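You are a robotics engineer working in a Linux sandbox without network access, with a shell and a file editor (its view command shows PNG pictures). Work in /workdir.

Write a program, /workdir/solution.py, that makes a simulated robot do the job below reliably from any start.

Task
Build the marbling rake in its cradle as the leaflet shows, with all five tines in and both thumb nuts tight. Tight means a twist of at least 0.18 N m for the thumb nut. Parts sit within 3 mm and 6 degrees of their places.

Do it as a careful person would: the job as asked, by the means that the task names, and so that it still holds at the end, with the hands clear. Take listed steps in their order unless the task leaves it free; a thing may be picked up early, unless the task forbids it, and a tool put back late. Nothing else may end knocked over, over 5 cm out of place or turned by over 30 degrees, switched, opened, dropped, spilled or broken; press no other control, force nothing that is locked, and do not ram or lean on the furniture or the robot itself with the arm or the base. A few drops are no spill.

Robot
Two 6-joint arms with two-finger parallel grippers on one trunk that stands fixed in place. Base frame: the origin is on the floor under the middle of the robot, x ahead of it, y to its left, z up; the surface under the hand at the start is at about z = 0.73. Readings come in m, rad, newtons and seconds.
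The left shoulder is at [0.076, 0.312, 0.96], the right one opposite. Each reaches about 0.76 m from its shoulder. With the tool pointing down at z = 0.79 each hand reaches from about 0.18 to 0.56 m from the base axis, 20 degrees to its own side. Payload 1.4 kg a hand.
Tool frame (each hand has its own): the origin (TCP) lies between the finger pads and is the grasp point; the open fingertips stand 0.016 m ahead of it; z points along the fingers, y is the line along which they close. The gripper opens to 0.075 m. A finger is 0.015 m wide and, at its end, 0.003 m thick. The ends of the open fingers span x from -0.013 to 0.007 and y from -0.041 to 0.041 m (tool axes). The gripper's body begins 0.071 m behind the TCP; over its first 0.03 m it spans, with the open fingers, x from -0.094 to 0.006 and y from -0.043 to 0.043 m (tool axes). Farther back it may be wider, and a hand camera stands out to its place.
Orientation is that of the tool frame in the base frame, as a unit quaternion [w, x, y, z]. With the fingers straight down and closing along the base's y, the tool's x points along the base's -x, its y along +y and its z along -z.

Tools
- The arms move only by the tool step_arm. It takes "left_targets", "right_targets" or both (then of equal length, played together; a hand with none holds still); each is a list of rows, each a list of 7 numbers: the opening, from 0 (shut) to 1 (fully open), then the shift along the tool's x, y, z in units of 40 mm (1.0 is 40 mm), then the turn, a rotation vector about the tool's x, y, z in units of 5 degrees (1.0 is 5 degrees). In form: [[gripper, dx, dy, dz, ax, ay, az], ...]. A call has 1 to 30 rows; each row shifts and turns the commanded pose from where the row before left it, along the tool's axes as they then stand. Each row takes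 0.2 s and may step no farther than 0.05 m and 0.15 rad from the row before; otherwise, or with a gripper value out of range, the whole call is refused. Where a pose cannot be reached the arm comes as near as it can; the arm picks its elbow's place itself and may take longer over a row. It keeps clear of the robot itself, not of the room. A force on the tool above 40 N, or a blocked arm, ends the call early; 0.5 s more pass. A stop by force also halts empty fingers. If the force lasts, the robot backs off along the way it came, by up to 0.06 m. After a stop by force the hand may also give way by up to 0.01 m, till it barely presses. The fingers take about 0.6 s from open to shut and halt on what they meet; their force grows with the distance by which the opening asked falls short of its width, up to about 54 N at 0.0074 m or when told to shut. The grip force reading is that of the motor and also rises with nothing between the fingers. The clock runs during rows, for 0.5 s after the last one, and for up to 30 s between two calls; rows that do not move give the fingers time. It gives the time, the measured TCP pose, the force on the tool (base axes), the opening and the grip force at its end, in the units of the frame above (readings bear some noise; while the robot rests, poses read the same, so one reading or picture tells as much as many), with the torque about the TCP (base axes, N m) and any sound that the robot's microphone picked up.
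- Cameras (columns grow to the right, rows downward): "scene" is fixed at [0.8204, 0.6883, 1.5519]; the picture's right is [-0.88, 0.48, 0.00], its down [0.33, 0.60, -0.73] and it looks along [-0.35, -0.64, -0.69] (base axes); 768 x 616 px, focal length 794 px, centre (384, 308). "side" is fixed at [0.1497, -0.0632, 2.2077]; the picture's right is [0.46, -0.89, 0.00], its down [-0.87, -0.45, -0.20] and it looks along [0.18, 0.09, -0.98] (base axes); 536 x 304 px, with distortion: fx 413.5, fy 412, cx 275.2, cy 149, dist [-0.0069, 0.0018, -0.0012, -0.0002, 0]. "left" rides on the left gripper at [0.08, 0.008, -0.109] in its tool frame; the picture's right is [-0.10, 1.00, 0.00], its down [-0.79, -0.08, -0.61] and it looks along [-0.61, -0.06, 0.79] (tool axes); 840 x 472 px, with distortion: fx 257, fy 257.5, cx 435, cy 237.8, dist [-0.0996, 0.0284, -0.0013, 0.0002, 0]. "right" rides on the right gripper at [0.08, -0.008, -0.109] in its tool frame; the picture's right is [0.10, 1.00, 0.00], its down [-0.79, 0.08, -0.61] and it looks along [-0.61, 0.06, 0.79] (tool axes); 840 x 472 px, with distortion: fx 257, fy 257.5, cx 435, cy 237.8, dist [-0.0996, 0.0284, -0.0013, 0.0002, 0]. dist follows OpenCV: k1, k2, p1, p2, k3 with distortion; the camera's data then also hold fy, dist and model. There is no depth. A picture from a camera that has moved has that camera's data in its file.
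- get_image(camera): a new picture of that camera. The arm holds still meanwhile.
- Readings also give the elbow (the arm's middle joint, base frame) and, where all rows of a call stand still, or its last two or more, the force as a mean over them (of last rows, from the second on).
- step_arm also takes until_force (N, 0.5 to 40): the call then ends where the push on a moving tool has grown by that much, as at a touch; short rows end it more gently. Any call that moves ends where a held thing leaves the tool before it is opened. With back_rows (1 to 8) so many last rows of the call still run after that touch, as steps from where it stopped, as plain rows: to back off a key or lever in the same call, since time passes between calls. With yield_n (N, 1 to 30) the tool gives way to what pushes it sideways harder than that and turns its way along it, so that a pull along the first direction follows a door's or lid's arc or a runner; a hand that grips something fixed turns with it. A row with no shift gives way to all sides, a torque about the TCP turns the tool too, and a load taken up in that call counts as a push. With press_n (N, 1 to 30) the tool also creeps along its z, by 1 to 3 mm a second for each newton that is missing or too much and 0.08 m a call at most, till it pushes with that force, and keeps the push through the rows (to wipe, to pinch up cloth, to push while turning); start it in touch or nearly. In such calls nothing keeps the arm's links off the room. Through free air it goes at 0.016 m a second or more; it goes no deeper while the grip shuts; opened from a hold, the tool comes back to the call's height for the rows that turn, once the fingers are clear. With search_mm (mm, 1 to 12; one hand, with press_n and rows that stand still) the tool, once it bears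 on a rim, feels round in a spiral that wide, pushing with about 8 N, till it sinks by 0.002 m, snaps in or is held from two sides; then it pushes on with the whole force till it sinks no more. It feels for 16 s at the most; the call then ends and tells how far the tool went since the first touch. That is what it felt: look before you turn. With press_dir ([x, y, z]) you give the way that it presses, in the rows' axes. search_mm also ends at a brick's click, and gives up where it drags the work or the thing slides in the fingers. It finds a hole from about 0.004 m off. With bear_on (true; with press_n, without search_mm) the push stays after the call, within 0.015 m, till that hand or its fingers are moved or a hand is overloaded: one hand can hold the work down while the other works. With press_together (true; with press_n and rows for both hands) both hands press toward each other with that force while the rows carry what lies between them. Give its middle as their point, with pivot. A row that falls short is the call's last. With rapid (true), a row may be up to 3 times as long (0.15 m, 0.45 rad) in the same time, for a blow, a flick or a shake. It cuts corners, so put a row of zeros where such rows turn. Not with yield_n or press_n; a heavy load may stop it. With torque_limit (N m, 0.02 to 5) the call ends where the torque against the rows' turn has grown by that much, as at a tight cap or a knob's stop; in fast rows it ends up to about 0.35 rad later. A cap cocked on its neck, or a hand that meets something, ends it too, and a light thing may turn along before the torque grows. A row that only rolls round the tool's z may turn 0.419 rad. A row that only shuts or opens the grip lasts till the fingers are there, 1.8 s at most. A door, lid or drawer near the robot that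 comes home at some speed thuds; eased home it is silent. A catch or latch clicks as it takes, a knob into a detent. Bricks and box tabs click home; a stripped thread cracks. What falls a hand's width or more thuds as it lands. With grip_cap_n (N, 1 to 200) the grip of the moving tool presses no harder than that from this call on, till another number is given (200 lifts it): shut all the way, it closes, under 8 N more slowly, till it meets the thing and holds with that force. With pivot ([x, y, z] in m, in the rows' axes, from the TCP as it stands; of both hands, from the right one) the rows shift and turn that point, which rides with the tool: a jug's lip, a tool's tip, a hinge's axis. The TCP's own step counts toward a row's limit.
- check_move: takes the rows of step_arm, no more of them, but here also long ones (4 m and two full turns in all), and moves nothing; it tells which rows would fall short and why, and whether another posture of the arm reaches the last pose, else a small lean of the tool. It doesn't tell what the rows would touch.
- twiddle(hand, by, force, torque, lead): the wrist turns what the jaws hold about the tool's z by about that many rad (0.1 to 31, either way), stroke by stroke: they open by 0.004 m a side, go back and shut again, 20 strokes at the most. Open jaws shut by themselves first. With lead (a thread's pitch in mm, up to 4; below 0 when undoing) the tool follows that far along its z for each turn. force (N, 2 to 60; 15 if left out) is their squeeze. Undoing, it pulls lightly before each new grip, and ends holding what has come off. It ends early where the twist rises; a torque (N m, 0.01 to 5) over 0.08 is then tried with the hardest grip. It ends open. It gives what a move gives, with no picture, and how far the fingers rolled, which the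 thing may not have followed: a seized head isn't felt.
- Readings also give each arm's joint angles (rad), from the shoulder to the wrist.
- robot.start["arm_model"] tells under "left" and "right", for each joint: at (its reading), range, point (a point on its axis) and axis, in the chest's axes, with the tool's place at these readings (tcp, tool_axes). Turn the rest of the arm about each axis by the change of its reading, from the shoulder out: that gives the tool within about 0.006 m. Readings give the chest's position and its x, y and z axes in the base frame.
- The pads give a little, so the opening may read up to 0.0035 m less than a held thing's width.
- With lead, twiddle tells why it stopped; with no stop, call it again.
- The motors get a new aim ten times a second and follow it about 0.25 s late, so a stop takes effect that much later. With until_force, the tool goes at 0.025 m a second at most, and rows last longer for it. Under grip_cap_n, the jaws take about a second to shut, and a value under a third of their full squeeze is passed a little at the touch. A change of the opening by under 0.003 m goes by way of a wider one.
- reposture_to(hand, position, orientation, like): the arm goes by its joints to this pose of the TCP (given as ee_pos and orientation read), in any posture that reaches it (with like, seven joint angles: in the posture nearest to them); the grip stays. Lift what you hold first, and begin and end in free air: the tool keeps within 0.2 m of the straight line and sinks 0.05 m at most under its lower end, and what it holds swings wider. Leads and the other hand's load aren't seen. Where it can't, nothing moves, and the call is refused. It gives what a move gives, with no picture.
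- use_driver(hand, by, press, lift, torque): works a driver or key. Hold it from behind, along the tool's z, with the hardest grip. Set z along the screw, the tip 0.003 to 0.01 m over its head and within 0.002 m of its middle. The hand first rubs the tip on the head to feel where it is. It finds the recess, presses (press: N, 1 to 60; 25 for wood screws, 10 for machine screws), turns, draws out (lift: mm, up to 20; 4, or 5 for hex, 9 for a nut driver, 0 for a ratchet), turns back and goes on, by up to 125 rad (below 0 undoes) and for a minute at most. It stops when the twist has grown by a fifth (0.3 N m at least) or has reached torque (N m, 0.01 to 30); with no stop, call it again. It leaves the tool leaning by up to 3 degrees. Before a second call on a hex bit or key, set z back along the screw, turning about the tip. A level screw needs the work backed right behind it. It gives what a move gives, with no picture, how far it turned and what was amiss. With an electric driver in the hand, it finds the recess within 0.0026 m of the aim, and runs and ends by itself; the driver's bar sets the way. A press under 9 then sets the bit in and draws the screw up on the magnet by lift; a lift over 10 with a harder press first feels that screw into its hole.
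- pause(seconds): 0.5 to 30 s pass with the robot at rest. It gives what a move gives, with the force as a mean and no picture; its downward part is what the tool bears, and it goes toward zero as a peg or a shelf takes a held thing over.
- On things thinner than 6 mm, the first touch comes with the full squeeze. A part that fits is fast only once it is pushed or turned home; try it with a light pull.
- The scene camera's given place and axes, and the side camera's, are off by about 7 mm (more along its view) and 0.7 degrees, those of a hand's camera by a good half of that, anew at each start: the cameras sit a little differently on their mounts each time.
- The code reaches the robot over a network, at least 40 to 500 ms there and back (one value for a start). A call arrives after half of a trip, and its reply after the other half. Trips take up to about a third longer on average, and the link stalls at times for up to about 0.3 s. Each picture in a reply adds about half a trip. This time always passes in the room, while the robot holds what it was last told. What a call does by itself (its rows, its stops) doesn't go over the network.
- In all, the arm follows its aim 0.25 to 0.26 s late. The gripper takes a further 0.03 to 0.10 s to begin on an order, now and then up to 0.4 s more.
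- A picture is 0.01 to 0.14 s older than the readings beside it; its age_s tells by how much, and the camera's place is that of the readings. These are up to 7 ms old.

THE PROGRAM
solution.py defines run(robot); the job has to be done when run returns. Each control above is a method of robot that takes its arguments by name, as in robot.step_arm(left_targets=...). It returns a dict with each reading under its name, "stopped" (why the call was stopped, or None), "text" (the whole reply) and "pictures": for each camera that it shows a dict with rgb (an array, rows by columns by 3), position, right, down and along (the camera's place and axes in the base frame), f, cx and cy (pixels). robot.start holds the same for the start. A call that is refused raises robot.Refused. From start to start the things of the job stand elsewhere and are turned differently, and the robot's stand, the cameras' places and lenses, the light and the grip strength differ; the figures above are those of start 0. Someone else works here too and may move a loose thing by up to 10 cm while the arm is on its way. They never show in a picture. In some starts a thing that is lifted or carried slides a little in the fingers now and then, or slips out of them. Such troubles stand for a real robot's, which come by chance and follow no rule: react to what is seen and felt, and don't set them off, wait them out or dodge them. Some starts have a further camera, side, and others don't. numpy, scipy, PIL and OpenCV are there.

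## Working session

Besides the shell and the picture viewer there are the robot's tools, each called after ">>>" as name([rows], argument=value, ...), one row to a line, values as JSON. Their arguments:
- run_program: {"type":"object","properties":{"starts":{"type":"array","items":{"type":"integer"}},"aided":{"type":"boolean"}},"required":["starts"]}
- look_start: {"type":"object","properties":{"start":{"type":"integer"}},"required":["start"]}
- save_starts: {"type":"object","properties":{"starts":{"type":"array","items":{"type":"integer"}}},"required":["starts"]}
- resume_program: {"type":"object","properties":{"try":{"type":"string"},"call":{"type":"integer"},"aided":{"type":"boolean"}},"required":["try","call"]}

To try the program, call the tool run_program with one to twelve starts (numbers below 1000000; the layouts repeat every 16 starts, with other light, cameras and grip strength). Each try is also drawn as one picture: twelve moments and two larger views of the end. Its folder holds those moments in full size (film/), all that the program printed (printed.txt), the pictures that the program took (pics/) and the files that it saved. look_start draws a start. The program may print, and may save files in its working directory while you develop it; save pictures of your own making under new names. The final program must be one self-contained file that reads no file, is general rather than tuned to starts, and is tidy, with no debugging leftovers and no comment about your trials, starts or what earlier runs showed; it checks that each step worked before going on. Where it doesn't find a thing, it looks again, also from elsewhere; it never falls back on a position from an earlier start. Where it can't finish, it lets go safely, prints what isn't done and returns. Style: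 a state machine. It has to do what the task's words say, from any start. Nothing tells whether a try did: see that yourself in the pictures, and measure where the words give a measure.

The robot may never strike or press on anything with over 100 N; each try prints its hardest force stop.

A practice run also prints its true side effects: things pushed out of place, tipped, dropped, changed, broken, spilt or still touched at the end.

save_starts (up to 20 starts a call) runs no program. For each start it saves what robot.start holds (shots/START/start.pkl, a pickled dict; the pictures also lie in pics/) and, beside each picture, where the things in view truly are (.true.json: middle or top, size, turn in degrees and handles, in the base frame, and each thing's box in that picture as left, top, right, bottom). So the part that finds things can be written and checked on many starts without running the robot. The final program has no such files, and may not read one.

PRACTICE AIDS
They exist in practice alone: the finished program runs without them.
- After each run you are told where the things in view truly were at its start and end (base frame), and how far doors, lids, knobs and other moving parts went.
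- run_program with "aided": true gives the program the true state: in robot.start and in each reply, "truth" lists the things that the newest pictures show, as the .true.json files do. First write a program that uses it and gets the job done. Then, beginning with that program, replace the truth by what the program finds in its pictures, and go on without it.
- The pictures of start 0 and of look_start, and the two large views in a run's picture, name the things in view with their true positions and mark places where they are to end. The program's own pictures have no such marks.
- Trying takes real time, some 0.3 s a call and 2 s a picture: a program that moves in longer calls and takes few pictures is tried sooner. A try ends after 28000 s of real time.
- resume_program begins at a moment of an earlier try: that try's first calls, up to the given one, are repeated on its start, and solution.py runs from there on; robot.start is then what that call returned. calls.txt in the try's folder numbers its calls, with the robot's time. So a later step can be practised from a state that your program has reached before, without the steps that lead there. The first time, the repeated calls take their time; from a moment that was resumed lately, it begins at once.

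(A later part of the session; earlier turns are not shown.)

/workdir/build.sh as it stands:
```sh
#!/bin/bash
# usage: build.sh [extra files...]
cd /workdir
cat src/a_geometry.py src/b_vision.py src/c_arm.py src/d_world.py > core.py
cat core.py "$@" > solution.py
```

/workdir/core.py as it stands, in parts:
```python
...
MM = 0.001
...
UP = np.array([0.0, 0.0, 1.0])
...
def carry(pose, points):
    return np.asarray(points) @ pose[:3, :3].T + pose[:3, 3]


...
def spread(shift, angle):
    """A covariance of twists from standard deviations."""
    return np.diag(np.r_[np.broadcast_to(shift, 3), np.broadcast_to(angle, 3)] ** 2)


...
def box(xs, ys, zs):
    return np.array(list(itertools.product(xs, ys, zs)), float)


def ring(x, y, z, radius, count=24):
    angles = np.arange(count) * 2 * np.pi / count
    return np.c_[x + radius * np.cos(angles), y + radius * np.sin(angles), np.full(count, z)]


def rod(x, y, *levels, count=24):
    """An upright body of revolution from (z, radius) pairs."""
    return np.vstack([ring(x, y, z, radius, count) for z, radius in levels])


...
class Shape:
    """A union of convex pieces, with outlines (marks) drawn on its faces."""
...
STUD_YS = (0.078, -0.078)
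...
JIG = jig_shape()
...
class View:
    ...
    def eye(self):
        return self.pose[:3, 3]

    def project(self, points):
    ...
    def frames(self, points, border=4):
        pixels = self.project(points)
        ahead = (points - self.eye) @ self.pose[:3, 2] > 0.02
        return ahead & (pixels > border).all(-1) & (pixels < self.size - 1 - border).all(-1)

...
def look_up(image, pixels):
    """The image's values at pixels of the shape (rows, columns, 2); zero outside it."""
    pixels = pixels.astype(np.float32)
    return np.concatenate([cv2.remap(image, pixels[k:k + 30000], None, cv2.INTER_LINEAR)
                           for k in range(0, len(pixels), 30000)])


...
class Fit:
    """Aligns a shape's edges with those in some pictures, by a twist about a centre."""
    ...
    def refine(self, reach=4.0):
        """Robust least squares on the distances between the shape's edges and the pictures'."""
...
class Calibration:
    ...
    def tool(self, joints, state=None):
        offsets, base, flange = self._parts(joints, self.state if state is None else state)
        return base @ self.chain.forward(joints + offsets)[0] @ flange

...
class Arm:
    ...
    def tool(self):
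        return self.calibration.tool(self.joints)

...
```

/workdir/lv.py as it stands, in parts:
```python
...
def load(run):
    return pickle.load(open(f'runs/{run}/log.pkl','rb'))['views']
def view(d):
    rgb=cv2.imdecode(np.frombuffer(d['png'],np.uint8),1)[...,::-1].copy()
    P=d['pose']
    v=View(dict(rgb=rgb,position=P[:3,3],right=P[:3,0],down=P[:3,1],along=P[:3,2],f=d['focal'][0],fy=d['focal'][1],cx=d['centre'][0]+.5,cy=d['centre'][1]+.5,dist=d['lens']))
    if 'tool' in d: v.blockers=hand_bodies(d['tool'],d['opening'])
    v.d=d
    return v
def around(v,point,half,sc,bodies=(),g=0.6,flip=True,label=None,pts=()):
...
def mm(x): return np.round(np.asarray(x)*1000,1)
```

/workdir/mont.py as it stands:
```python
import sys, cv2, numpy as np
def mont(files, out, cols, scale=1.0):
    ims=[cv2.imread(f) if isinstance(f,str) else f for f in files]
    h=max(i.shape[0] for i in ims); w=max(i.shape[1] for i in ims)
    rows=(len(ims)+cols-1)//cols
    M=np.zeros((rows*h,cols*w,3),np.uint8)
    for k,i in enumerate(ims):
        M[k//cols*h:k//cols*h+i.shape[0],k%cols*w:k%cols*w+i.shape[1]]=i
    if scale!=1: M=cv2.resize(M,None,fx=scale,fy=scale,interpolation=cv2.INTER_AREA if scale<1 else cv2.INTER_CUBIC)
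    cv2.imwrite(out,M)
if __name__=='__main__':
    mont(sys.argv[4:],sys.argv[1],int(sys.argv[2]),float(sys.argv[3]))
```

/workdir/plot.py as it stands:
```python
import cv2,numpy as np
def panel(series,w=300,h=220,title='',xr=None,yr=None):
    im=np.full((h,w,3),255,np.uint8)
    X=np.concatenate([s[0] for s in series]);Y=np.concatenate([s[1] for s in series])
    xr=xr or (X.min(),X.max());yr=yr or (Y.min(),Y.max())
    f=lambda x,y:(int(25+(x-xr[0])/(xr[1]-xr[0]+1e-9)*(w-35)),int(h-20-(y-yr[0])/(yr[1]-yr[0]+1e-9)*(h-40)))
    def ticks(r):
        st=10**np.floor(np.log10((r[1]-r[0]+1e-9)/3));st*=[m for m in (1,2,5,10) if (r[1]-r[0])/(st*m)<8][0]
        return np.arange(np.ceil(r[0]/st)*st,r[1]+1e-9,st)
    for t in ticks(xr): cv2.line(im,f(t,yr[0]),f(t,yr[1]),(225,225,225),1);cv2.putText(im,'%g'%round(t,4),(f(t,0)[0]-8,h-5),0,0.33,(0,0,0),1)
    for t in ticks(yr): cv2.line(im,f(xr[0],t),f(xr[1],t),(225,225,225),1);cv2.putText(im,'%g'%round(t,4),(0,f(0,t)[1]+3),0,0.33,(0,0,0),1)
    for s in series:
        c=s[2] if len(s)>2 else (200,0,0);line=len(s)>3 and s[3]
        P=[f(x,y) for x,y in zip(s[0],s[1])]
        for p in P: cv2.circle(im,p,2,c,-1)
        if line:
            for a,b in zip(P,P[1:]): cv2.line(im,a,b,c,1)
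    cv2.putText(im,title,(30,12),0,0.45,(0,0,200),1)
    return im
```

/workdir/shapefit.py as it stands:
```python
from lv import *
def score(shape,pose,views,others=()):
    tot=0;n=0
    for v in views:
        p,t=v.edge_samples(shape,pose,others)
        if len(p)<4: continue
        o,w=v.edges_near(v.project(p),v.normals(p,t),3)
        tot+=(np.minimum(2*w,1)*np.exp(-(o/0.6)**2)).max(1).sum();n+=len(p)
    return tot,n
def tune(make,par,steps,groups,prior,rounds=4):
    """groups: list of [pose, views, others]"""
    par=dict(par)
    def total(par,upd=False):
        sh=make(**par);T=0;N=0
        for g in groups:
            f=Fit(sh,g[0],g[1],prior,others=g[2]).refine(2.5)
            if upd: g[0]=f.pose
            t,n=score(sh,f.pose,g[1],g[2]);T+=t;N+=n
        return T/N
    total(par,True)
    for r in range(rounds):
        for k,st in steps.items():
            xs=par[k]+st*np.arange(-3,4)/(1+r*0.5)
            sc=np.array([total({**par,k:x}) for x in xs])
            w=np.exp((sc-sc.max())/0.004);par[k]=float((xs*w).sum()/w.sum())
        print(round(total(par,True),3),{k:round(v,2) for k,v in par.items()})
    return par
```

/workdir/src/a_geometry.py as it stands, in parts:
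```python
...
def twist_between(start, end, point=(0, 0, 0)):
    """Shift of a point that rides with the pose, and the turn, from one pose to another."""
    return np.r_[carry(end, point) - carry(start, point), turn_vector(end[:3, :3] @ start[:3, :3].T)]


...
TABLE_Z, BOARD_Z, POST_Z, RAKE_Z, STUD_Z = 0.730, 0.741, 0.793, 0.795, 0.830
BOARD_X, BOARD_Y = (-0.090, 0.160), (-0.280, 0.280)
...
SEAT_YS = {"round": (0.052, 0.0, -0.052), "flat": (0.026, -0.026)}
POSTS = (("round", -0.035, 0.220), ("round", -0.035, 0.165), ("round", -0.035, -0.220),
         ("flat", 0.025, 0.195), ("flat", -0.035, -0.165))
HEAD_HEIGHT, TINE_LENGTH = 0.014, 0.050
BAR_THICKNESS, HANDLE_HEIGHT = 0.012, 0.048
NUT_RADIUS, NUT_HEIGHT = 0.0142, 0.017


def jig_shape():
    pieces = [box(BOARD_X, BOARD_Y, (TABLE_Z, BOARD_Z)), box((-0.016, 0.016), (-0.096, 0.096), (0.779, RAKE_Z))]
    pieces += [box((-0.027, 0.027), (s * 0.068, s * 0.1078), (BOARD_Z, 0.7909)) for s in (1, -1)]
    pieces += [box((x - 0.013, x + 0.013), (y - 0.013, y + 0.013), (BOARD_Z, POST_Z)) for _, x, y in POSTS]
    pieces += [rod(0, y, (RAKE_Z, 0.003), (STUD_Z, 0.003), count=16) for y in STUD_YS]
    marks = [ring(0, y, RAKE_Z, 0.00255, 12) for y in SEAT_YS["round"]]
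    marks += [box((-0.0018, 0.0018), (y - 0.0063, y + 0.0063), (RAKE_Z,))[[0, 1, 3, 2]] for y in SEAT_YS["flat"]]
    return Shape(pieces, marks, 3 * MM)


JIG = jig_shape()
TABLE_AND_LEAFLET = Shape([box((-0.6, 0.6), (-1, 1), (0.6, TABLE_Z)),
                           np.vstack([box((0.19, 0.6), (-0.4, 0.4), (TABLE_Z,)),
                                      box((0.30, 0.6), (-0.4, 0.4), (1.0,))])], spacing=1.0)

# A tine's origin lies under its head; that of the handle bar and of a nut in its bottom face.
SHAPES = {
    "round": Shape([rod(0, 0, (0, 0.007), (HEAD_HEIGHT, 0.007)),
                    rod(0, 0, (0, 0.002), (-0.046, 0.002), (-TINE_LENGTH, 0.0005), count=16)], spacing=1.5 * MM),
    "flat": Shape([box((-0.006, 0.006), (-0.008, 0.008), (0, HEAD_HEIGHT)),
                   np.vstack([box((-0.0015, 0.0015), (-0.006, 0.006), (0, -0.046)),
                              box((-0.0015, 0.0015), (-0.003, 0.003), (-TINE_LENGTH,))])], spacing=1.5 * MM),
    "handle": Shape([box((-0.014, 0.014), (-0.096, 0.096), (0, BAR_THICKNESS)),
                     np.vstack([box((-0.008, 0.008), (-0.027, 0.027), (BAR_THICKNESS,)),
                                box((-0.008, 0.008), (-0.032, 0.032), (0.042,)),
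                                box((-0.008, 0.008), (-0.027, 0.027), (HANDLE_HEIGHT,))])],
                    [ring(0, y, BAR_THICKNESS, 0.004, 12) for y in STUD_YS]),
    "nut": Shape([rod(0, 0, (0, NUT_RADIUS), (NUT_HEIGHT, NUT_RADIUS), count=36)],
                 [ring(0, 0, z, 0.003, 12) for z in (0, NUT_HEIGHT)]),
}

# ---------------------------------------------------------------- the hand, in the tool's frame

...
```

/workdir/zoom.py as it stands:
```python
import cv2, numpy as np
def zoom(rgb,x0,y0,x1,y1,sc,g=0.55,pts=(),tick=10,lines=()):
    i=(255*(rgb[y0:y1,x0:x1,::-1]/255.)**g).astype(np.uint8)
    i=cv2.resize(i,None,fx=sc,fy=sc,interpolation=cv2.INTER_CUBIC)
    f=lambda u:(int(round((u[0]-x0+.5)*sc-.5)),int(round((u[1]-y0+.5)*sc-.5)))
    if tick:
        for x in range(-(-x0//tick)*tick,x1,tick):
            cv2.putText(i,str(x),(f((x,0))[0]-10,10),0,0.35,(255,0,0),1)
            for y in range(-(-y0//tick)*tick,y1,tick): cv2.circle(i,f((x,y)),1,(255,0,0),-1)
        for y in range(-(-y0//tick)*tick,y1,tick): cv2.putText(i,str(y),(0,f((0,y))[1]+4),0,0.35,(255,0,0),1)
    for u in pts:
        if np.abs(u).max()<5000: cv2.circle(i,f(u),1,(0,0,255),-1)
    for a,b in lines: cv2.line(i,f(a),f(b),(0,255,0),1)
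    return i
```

View /workdir/v/m1.png

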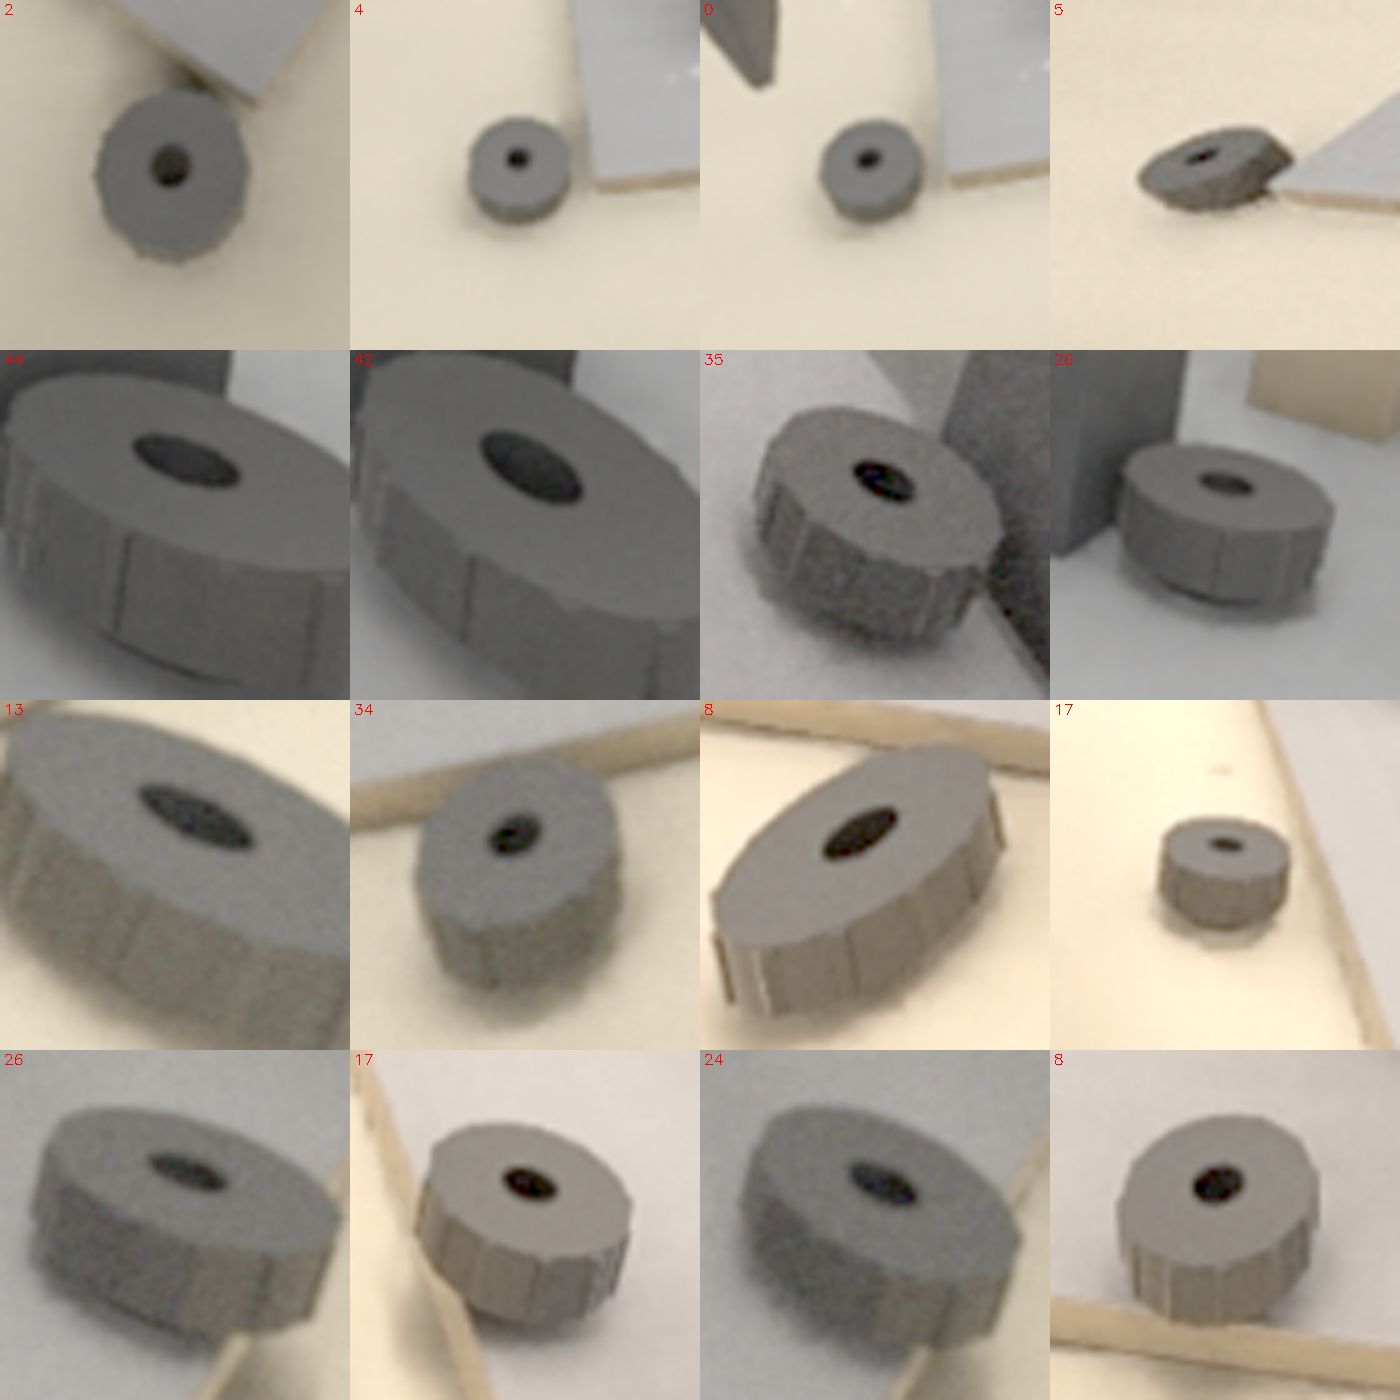

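```bash
cd /workdir && python3 - <<'E'
from shapefit import *
sel=pickle.load(open('v/sel.pkl','rb'))
def nut(R,b,rb,h,H): return Shape([rod(0,0,(b*MM,R*MM),(H*MM,R*MM),count=36),rod(0,0,(0,rb*MM),(b*MM,rb*MM))],[ring(0,0,H*MM,h*MM,16)],spacing=1.5*MM)
def hand(t,w,l0,l1,z1,l2,w2,h,H): 
    return Shape([box((-0.014, 0.014), (-0.096, 0.096), (0, t*MM)),
                     np.vstack([box((-w*MM, w*MM), (-l0*MM, l0*MM), (t*MM,)),
                                box((-w*MM, w*MM), (-l1*MM, l1*MM), (z1*MM,)),
                                box((-w2*MM, w2*MM), (-l2*MM, l2*MM), (H*MM,))])],
                    [ring(0, y, t*MM, h*MM, 16) for y in STUD_YS])
G={'nut':[],'handle':[]}
J=[(JIG,np.eye(4))]
for run,kind,po,s in sel:
    D=load(run)
    if kind=='handle': s=sorted(set(s+[1,3,8,10,18,22,28]))
    G[kind].append([po,[view(D[k]) for k in s],J])
P=spread((1.5*MM,1.5*MM,0.1*MM),(0.001,0.001,0.02))
pn=tune(nut,dict(R=14.2,b=5,rb=8,h=3.3,H=17),dict(R=.1,b=.4,rb=.6,h=.15,H=.15),G['nut'],P,3)
ph=tune(hand,dict(t=10,w=9,l0=26,l1=31,z1=42,l2=27,w2=7,h=4,H=48),dict(t=.5,w=.6,l0=.8,l1=.7,z1=1,l2=1,w2=.8,h=.2,H=.3),G['handle'],P,3)
ims=[]
for po,vs,_ in G['handle']:
    for v in vs:
        c=carry(po,(0,0,.02))
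        if v.frames(c[None],20)[0]: ims.append(around(v,c,(90,45),4,[(hand(**ph),po)],g=0.5))
mont(ims[:14],'v/m1.png',2,0.8)
E
```

```text
0.643 {'R': 14.5, 'b': 5.06, 'rb': 7.34, 'h': 3.75, 'H': 17.07}
0.686 {'R': 14.54, 'b': 5.14, 'rb': 7.05, 'h': 4.03, 'H': 17.08}
0.69 {'R': 14.55, 'b': 5.16, 'rb': 6.88, 'h': 4.11, 'H': 17.09}
0.728 {'t': 10.04, 'w': 7.29, 'l0': 25.79, 'l1': 31.7, 'z1': 42.15, 'l2': 26.77, 'w2': 7.75, 'h': 4.2, 'H': 47.52}
0.743 {'t': 10.09, 'w': 6.72, 'l0': 25.96, 'l1': 31.83, 'z1': 41.97, 'l2': 27.15, 'w2': 8.1, 'h': 4.24, 'H': 47.53}
0.748 {'t': 10.11, 'w': 6.49, 'l0': 25.92, 'l1': 31.91, 'z1': 41.91, 'l2': 27.17, 'w2': 8.12, 'h': 4.24, 'H': 47.53}
```

View /workdir/v/m1.png

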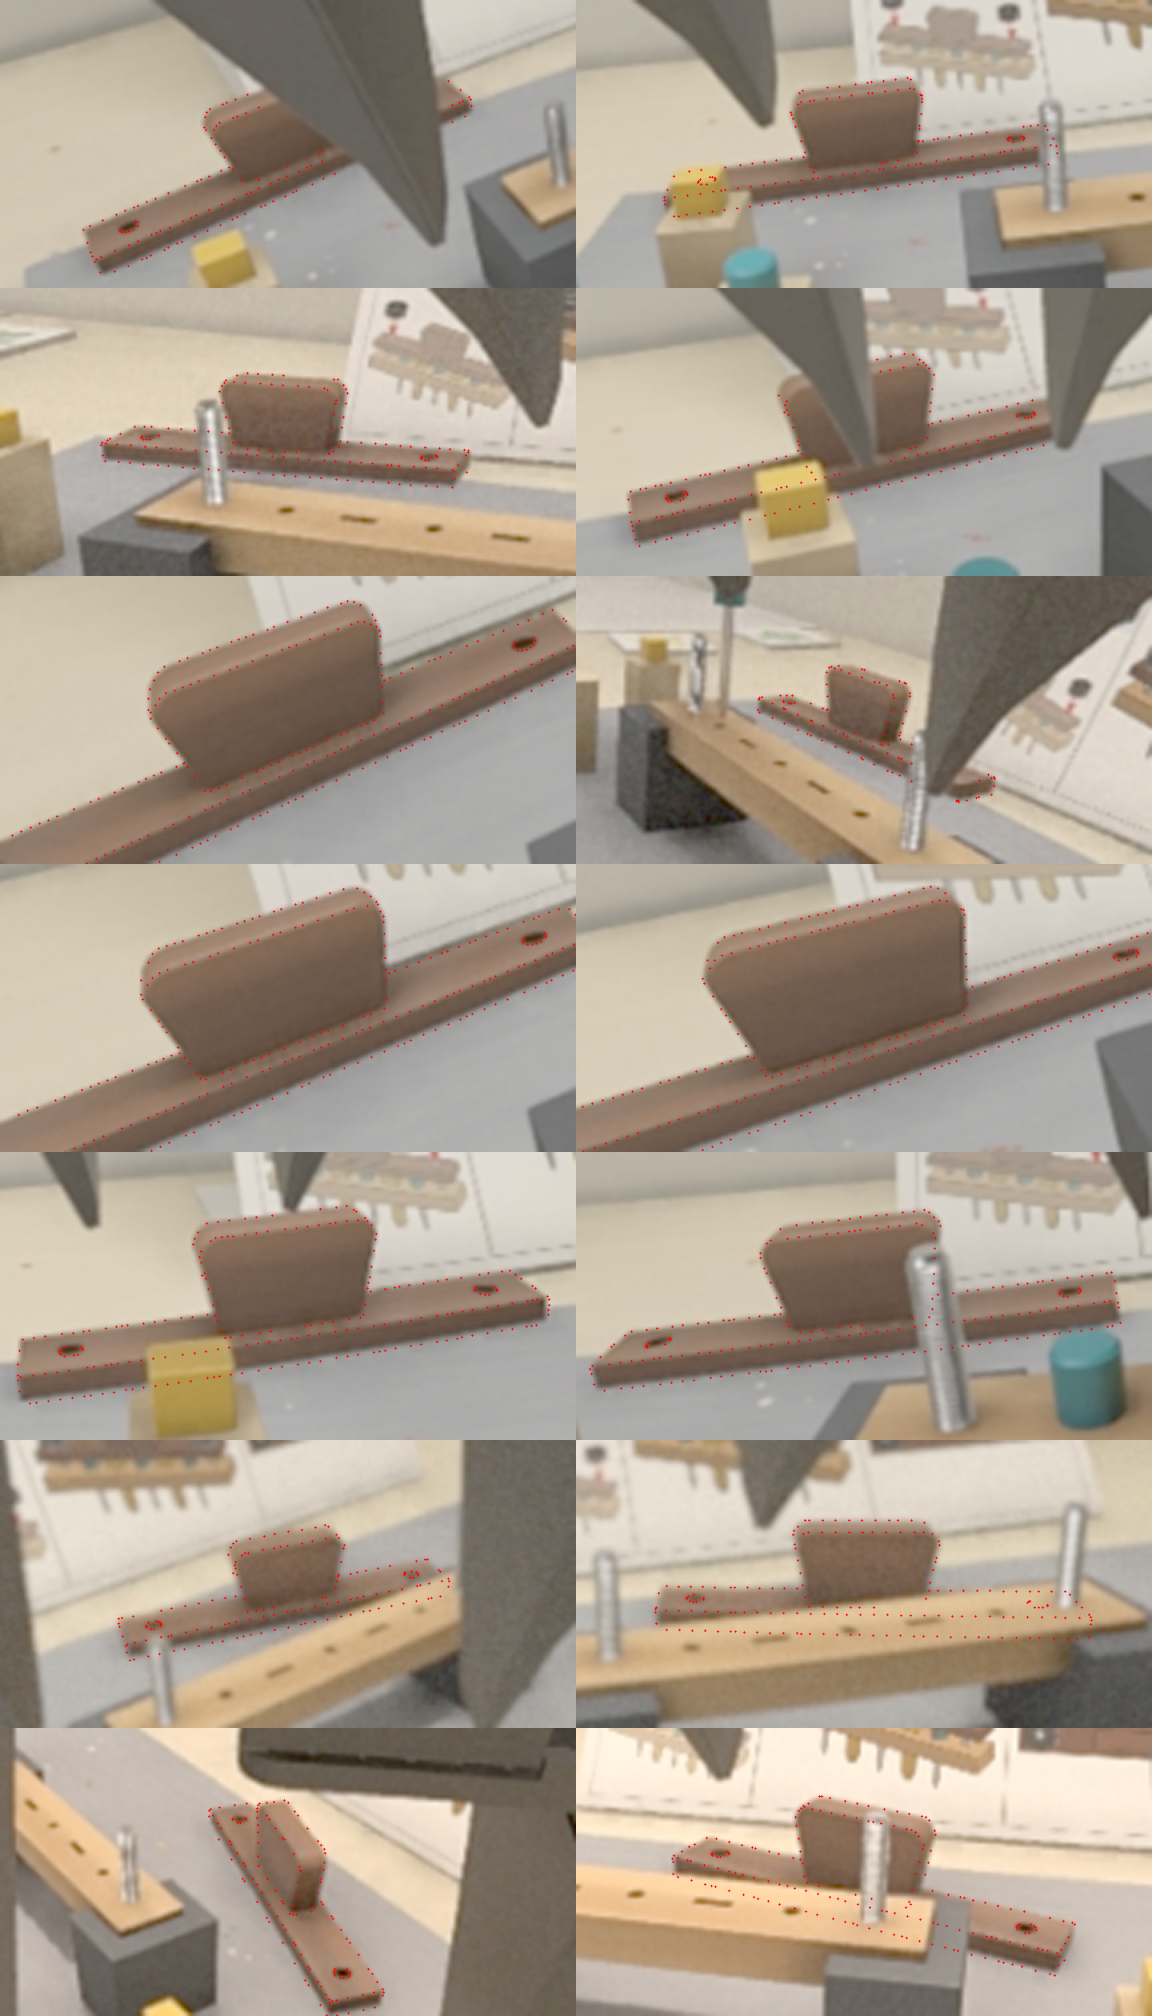

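```bash
cd /workdir && python3 - <<'E'
from shapefit import *
ims=[]
for run in ('006_start0','006_start9'):
    D=load(run)
    for k in (21,22,27,45,3):
        v=view(D[k])
        ims.append(around(v,(0,0.078,0.812),(22,42),6,[(JIG,np.eye(4))],g=0.8,label=k))
mont(ims,'v/m1.png',5)
E
```

```text
(no output)
```

View /workdir/v/m1.png

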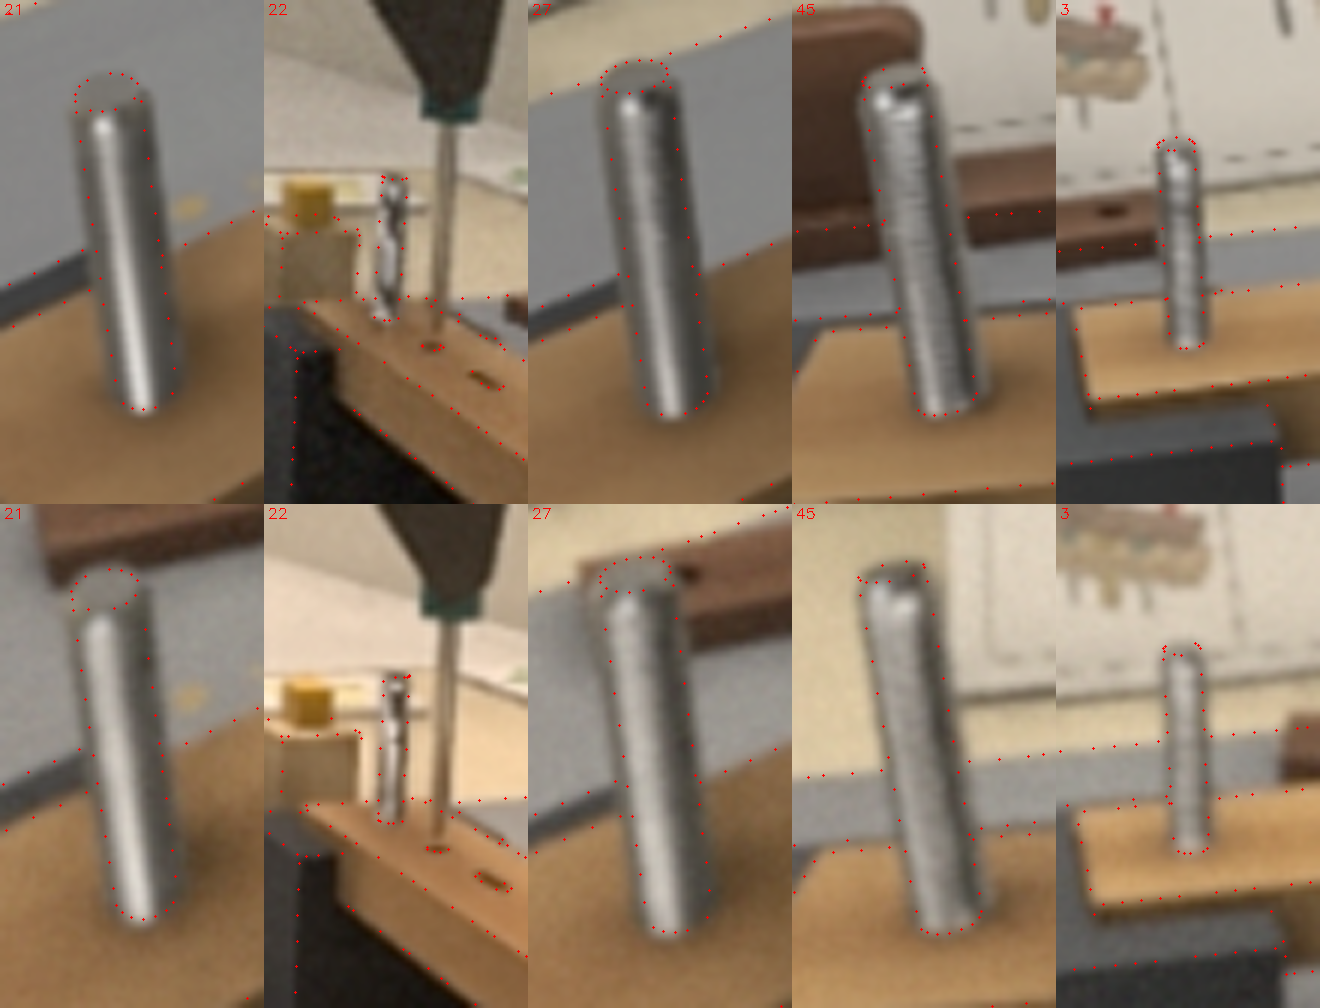

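```bash
cd /workdir && python3 - <<'E'
from shapefit import *
from plot import panel
ims=[]
for run in ('006_start0','006_start9'):
    D=load(run)
    for k in (19,21,23,27,37,45):
        v=view(D[k]);c=np.array([0,.078,0]);d=c-v.eye;d[2]=0;d/=np.linalg.norm(d);n=np.array([-d[1],d[0],0])
        s=np.arange(-7,7.01,.2)
        P=c+s[None,:,None]*MM*n+np.arange(.797,.803,.0005)[:,None,None]*UP
        prof=look_up(v.rgb.astype(np.float32),v.project(P)).mean(0)
        ch=(prof[:,0]-prof[:,2])/prof.sum(1)
        ims.append(panel([(s,ch,(200,0,0),1)],title=f'{k}',w=250,h=180))
mont(ims,'v/m1.png',6)
E
```

```text
(no output)
```

View /workdir/v/m1.png

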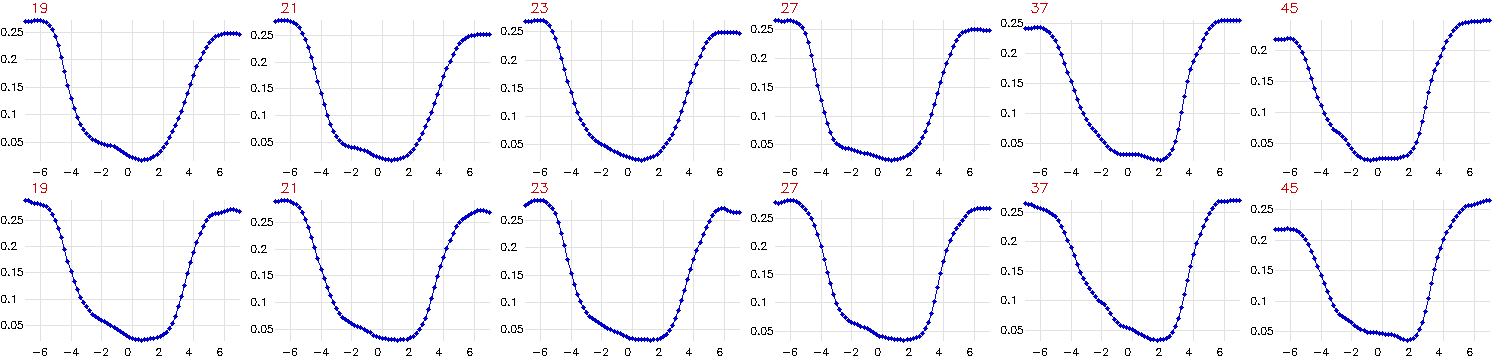

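```bash
cd /workdir && python3 - <<'E'
s=open('src/a_geometry.py').read()
a=s.index("HEAD_HEIGHT, TINE_LENGTH");b=s.index("# ---------------------------------------------------------------- the hand, in")
s=s[:a]+'''HEAD_HEIGHT, TINE_LENGTH = 0.014, 0.050
BAR_THICKNESS, HANDLE_HEIGHT = 0.010, 0.048
NUT_RADIUS, BOSS_HEIGHT, NUT_HEIGHT = 0.0144, 0.005, 0.017

RAKE_PIECES = [box((-0.016, 0.016), (-0.096, 0.096), (0.779, RAKE_Z))] + [
    rod(0, y, (RAKE_Z, 0.004), (STUD_Z - 0.001, 0.004), (STUD_Z, 0.0031), count=16) for y in STUD_YS]
RAKE_HOLES = [ring(0, y, RAKE_Z, 0.0026, 12) for y in SEAT_YS["round"]] + [
    box((-0.0018, 0.0018), (y - 0.0063, y + 0.0063), (RAKE_Z,))[[0, 1, 3, 2]] for y in SEAT_YS["flat"]]
RAKE = Shape(RAKE_PIECES, RAKE_HOLES)
JIG = Shape([box(BOARD_X, BOARD_Y, (TABLE_Z, BOARD_Z))] + RAKE_PIECES
            + [box((-0.027, 0.027), (s * 0.068, s * 0.1078), (BOARD_Z, 0.7909)) for s in (1, -1)]
            + [box((x - 0.013, x + 0.013), (y - 0.013, y + 0.013), (BOARD_Z, POST_Z)) for _, x, y in POSTS],
            RAKE_HOLES, 3 * MM)
TABLE_AND_LEAFLET = Shape([box((-0.6, 0.6), (-1, 1), (0.6, TABLE_Z)),
                           np.vstack([box((0.19, 0.6), (-0.4, 0.4), (TABLE_Z,)),
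                                      box((0.30, 0.6), (-0.4, 0.4), (1.0,))])], spacing=1.0)

# A tine's origin lies under its head; that of the handle bar and of a nut in its bottom face.
SHAPES = {
    "round": Shape([rod(0, 0, (0, 0.007), (HEAD_HEIGHT - 0.0004, 0.007)),
                    rod(0, 0, (0, 0.0025), (-0.044, 0.0025), (-TINE_LENGTH, 0.0005), count=16)], spacing=1.5 * MM),
    "flat": Shape([box((-0.006, 0.006), (-0.008, 0.008), (0, HEAD_HEIGHT - 0.0004)),
                   np.vstack([box((-0.0015, 0.0015), (-0.006, 0.006), (0, -0.044)),
                              box((-0.0004, 0.0004), (-0.003, 0.003), (-TINE_LENGTH,))])], spacing=1.5 * MM),
    "handle": Shape([box((-0.014, 0.014), (-0.096, 0.096), (0, BAR_THICKNESS)),
                     np.vstack([box((-0.007, 0.007), (-0.026, 0.026), (BAR_THICKNESS,)),
                                box((-0.007, 0.007), (-0.032, 0.032), (0.040,)),
                                box((-0.007, 0.007), (-0.0305, 0.0305), (0.045,)),
                                box((-0.006, 0.006), (-0.026, 0.026), (HANDLE_HEIGHT - 0.0003,))])],
                    [ring(0, y, BAR_THICKNESS, 0.0042, 12) for y in STUD_YS]),
    "nut": Shape([rod(0, 0, (BOSS_HEIGHT, NUT_RADIUS), (NUT_HEIGHT, NUT_RADIUS), count=36),
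                  rod(0, 0, (0, 0.007), (BOSS_HEIGHT, 0.007))],
                 [ring(0, 0, z, 0.0041, 16) for z in (0, NUT_HEIGHT)], 1.5 * MM),
}

'''+s[b:]
open('src/a_geometry.py','w').write(s)
E
./build.sh; python3 - <<'E'
from lv import *
def toolprior(tool,sh,an):
    B=np.kron(np.eye(2),tool[:3,:3]);return B@spread(sh,an)@B.T
for run in ('006_start0','006_start9'):
    D=load(run)
    for k,d in enumerate(D):
        if d.get('held') is None or d['side']!='left' or d['tag'] not in('lift','show','over','near','in'): continue
        po=d['tool']@d['held'][1];v=view(d);sh=SHAPES[d['held'][0]];c=carry(po,(0,0,.008))
        out=[]
        for pr in (toolprior(d['tool'],0.6*MM,0.01),toolprior(d['tool'],(3*MM,.6*MM,3*MM),(.015,.12,.015))):
            f=Fit(sh,po,[v],pr,c,[(JIG,np.eye(4))]).refine()
            out+= ['%.2f'%f.support,f.count,mm(twist_between(po,f.pose,(0,0,-.05)))]
        f2=Fit(RAKE,np.eye(4),[v],spread((MM,MM,.2*MM),(.001,.001,.005)),(0,0,.79),[(sh,po)]).refine(2)
        print(k,d['tag'],d['held'][0],*out,'rake %.2f'%f2.support,mm(f2.twist[[0,1,2,5]]))
E
```

```text
15 lift round 0.88 57 [ 0.2 -0.5  0.4 -3.5 -1.9  0.2] 0.90 58 [ 0.2 -0.6  0.6 -6.6 -8.1  0.3] rake 0.86 [ 0.2 -0.2  0.  -0.6]
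16 show round 0.84 57 [ 0.6 -0.6  0.3 -0.6 -6.1  0. ] 0.91 58 [  1.5  -0.7   0.2  -1.1 -18.7   0.1] rake 0.84 [ 0.1 -0.2  0.  -0.4]
18 over round 0.98 58 [ 0.3 -0.6  0.3 -2.3 -4.   0.1] 1.00 57 [  0.6  -0.8   0.3  -6.1 -10.    0.3] rake 0.87 [ 0.1 -0.   0.  -0.4]
19 near round 0.97 58 [ 0.3 -0.6  0.3 -1.7 -4.5  0.1] 1.00 57 [ 0.7 -0.9  0.3 -5.1 -9.8  0.2] rake 0.87 [ 0.  -0.1  0.   0.1]
20 near round 0.96 57 [ 0.  -0.4  0.3  0.7 -1.2  0.1] 0.96 57 [ 0.1 -0.5  0.3  0.3 -2.1  0.2] rake 0.88 [-0.  -0.3  0.1 -0. ]
21 near round 0.98 58 [-0.1 -0.3  0.3  1.8 -0.2  0.1] 0.93 57 [-0.4 -0.1  0.5  3.9  3.1  0.1] rake 0.87 [ 0.  -0.1  0.  -0.1]
23 in round 0.95 55 [ 0.1 -0.5  0.3 -0.1 -2.4  0.1] 1.00 53 [  1.9  -1.6   0.1 -14.6 -26.1   0.2] rake 0.87 [ 0.  -0.1  0.   0.2]
24 in round 0.94 50 [ 0.1 -0.4  0.3  0.8 -2.2  0.1] 1.00 49 [  3.1  -2.3  -0.  -22.  -40.    0.2] rake 0.87 [ 0.  -0.1  0.   0.3]
25 in round 0.82 33 [-0.  -0.6  0.4 -1.7 -0.5  0.1] 0.88 34 [  2.9  -2.4   0.3 -28.5 -43.5   0.1] rake 0.89 [-0.1 -0.6  0.   1.3]
26 in round 0.79 29 [ 0.1 -0.5  0.3 -2.3 -1.3 -0. ] 0.88 33 [  2.3  -2.2   0.  -23.5 -27.3  -0.1] rake 0.76 [-0.1 -0.5  0.   0.6]
33 lift flat 0.92 65 [-0.  -0.2  0.4  3.   1.6  0.6] 0.93 67 [-0.  -0.2  0.4  4.2 10.2  0.7] rake 0.80 [-0.1 -0.1  0.1  0.6]
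34 show flat 0.94 67 [-0.1 -0.2  0.5  4.1  1.3  0.7] 0.91 67 [-0.3 -0.1  0.6  5.   4.   1.3] rake 0.83 [ 0.1 -0.1  0.  -0.4]
36 over flat 0.91 66 [-0.2 -0.3  0.6  2.5  4.5  0.5] 0.90 67 [-0.6 -0.3  0.7  2.7 17.   1. ] rake 0.90 [ 0.3  0.1 -0.   1.4]
37 near flat 0.91 66 [-0.1 -0.3  0.5  2.6  4.   0.7] 0.93 68 [-0.4 -0.2  0.5  3.8 15.9  1.6] rake 0.86 [ 0.2 -0.   0.   0.9]
38 near flat 0.91 65 [ 0.1 -0.3  0.3  1.9  0.6  0.3] 0.94 67 [-0.7 -0.3  0.4  2.8 27.6  0.9] rake 0.84 [ 0.3 -0.  -0.   1.1]
39 near flat 0.92 65 [-0.2 -0.3  0.6  1.9  4.8  0.6] 0.93 67 [-0.6 -0.3  0.7  2.2 15.8  1.4] rake 0.83 [ 0.2 -0.   0.   1. ]
41 in flat 0.92 66 [ 0.  -0.3  0.6  2.1  2.3  0.6] 0.92 66 [-0.5 -0.3  0.5  3.  19.4  1.5] rake 0.81 [ 0.1 -0.2  0.   0.2]
42 in flat 0.95 57 [ 0.1 -0.4  0.7 -0.5  1.5  0.3] 0.89 55 [-0.3 -0.4  0.8  0.2  4.1  0.9] rake 0.84 [ 0.1 -0.2  0.   1. ]
43 in flat 0.86 49 [ 0.1 -0.4 -0.  -0.5 -2.2  0.3] 0.88 50 [ -0.2  -0.4   0.3  -0.6 -13.2   0.2] rake 0.83 [ 0.3 -0.4 -0.   1.2]
44 in flat 0.89 47 [ 0.2 -0.3  0.  -0.2 -4.   0.6] 0.92 50 [ -0.3  -0.3   0.6   0.1 -26.5   1.5] rake 0.73 [ 0.2 -0.6 -0.1  1.8]
15 lift round 0.95 62 [ 0.5 -0.2  0.2  7.1 -5.8  0.1] 0.95 63 [ 1.  -0.3 -0.1 10.1 -4.1  0.4] rake 0.88 [ 0.2 -0.1  0.  -1. ]
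16 show round 0.68 60 [ 0.2 -0.   0.6  5.5 -1.1  0.1] 0.74 61 [-0.6  0.2  1.2  7.5 -2.9  0.1] rake 0.86 [ 0.1 -0.1  0.  -1.1]
18 over round 0.85 60 [ 0.4 -0.5  0.3 -0.3 -4.2 -0. ] 0.87 60 [ 1.1 -0.9 -0.2  1.  -4.  -0.1] rake 0.83 [ 0.   0.1  0.1 -0.6]
19 near round 0.85 61 [ 0.4 -0.5  0.1 -1.5 -6.  -0. ] 0.90 60 [ 1.2 -1.  -0.3 -2.  -8.   0. ] rake 0.86 [-0.1  0.   0.1  0.1]
20 near round 0.85 62 [ 0.4 -0.6  0.1 -1.5 -5.5 -0.1] 0.88 61 [ 1.1 -1.1 -0.3 -2.  -6.9 -0. ] rake 0.85 [-0.1  0.   0.1 -0.5]
21 near round 0.88 62 [ 0.4 -0.7  0.1 -3.  -5.  -0. ] 0.88 61 [ 1.1 -1.1 -0.3  0.  -2.  -0.1] rake 0.86 [-0.1  0.   0.1 -0.5]
23 in round 0.88 57 [ 0.2 -0.5  0.1 -0.8 -3.3 -0. ] 0.91 58 [  1.5  -1.4  -0.3  -5.3 -12.9   0.1] rake 0.85 [-0.   0.   0.1 -0.1]
24 in round 0.88 51 [ 0.1 -0.4  0.1 -0.6 -1.9  0. ] 0.96 50 [  3.5  -2.6  -0.5 -21.2 -37.5   0.1] rake 0.84 [-0.1  0.1  0.1  0.1]
25 in round 0.73 33 [-0.1 -0.5  0.2 -2.4 -0.1 -0. ] 0.74 34 [  2.6  -2.1  -0.  -24.3 -37.   -0. ] rake 0.84 [-0.3 -0.   0.1  0.6]
26 in round 0.75 28 [-0.1 -0.3  0.4  2.2  0.5 -0. ] 0.78 28 [-0.9  0.5  0.4 15.2 14.5 -0.1] rake 0.76 [-0.3 -0.1  0.1 -0.4]
33 lift flat 0.90 70 [ 0.2  0.4  0.7  3.9  2.5 -0.5] 0.94 68 [ 0.6  0.5  0.4  6.9 18.1 -0.3] rake 0.77 [-0.1  0.4  0.2 -0.3]
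34 show flat 0.93 71 [ 0.3  0.5  0.7  6.   0.9 -0.8] 0.93 71 [ 0.5  0.5  0.5  9.5 10.8 -2.3] rake 0.86 [ 0.   0.1  0.  -0.9]
36 over flat 0.90 69 [0.1 0.5 0.8 3.7 3.  0.1] 0.87 70 [ 0.   0.6  0.8  4.9 13.5  0.2] rake 0.87 [0.1 0.4 0.1 0.7]
37 near flat 0.87 69 [ 0.1  0.5  0.8  3.8  3.3 -0.1] 0.90 70 [ 0.1  0.5  0.7  5.1 16.1 -0.3] rake 0.81 [ 0.1  0.2  0.1 -0.4]
38 near flat 0.84 69 [ 0.1  0.5  0.8  4.7  3.4 -0.1] 0.87 69 [ 0.1  0.5  0.6  6.1 19.1 -0.1] rake 0.81 [-0.1  0.2  0.2 -0.9]
39 near flat 0.89 69 [0.1 0.5 0.8 4.1 2.7 0.1] 0.90 68 [ 0.5  0.5  0.5  6.5 20.9  0.4] rake 0.81 [-0.   0.3  0.1 -0.7]
41 in flat 0.83 69 [0.2 0.5 0.8 4.4 1.9 0.2] 0.90 69 [0.6 0.5 0.7 5.6 7.7 0.3] rake 0.80 [-0.   0.2  0.1 -0.2]
42 in flat 0.89 70 [0.2 0.6 0.8 5.2 2.2 0.1] 0.91 69 [0.7 0.6 0.6 7.5 9.2 0.3] rake 0.81 [ 0.   0.2  0.1 -0.5]
43 in flat 0.94 70 [0.2 0.6 0.8 6.3 2.7 0.5] 0.94 68 [ 1.1  0.6  0.5  7.6 17.6  0.8] rake 0.80 [ 0.2  0.1  0.  -1.2]
44 in flat 0.71 75 [-0.1  0.9 -0.6  9.2  1.   1. ] 0.72 74 [ 0.4  0.9 -0.9 11.7  8.1  1. ] rake 0.80 [ 0.2  0.1 -0.   0.5]
```

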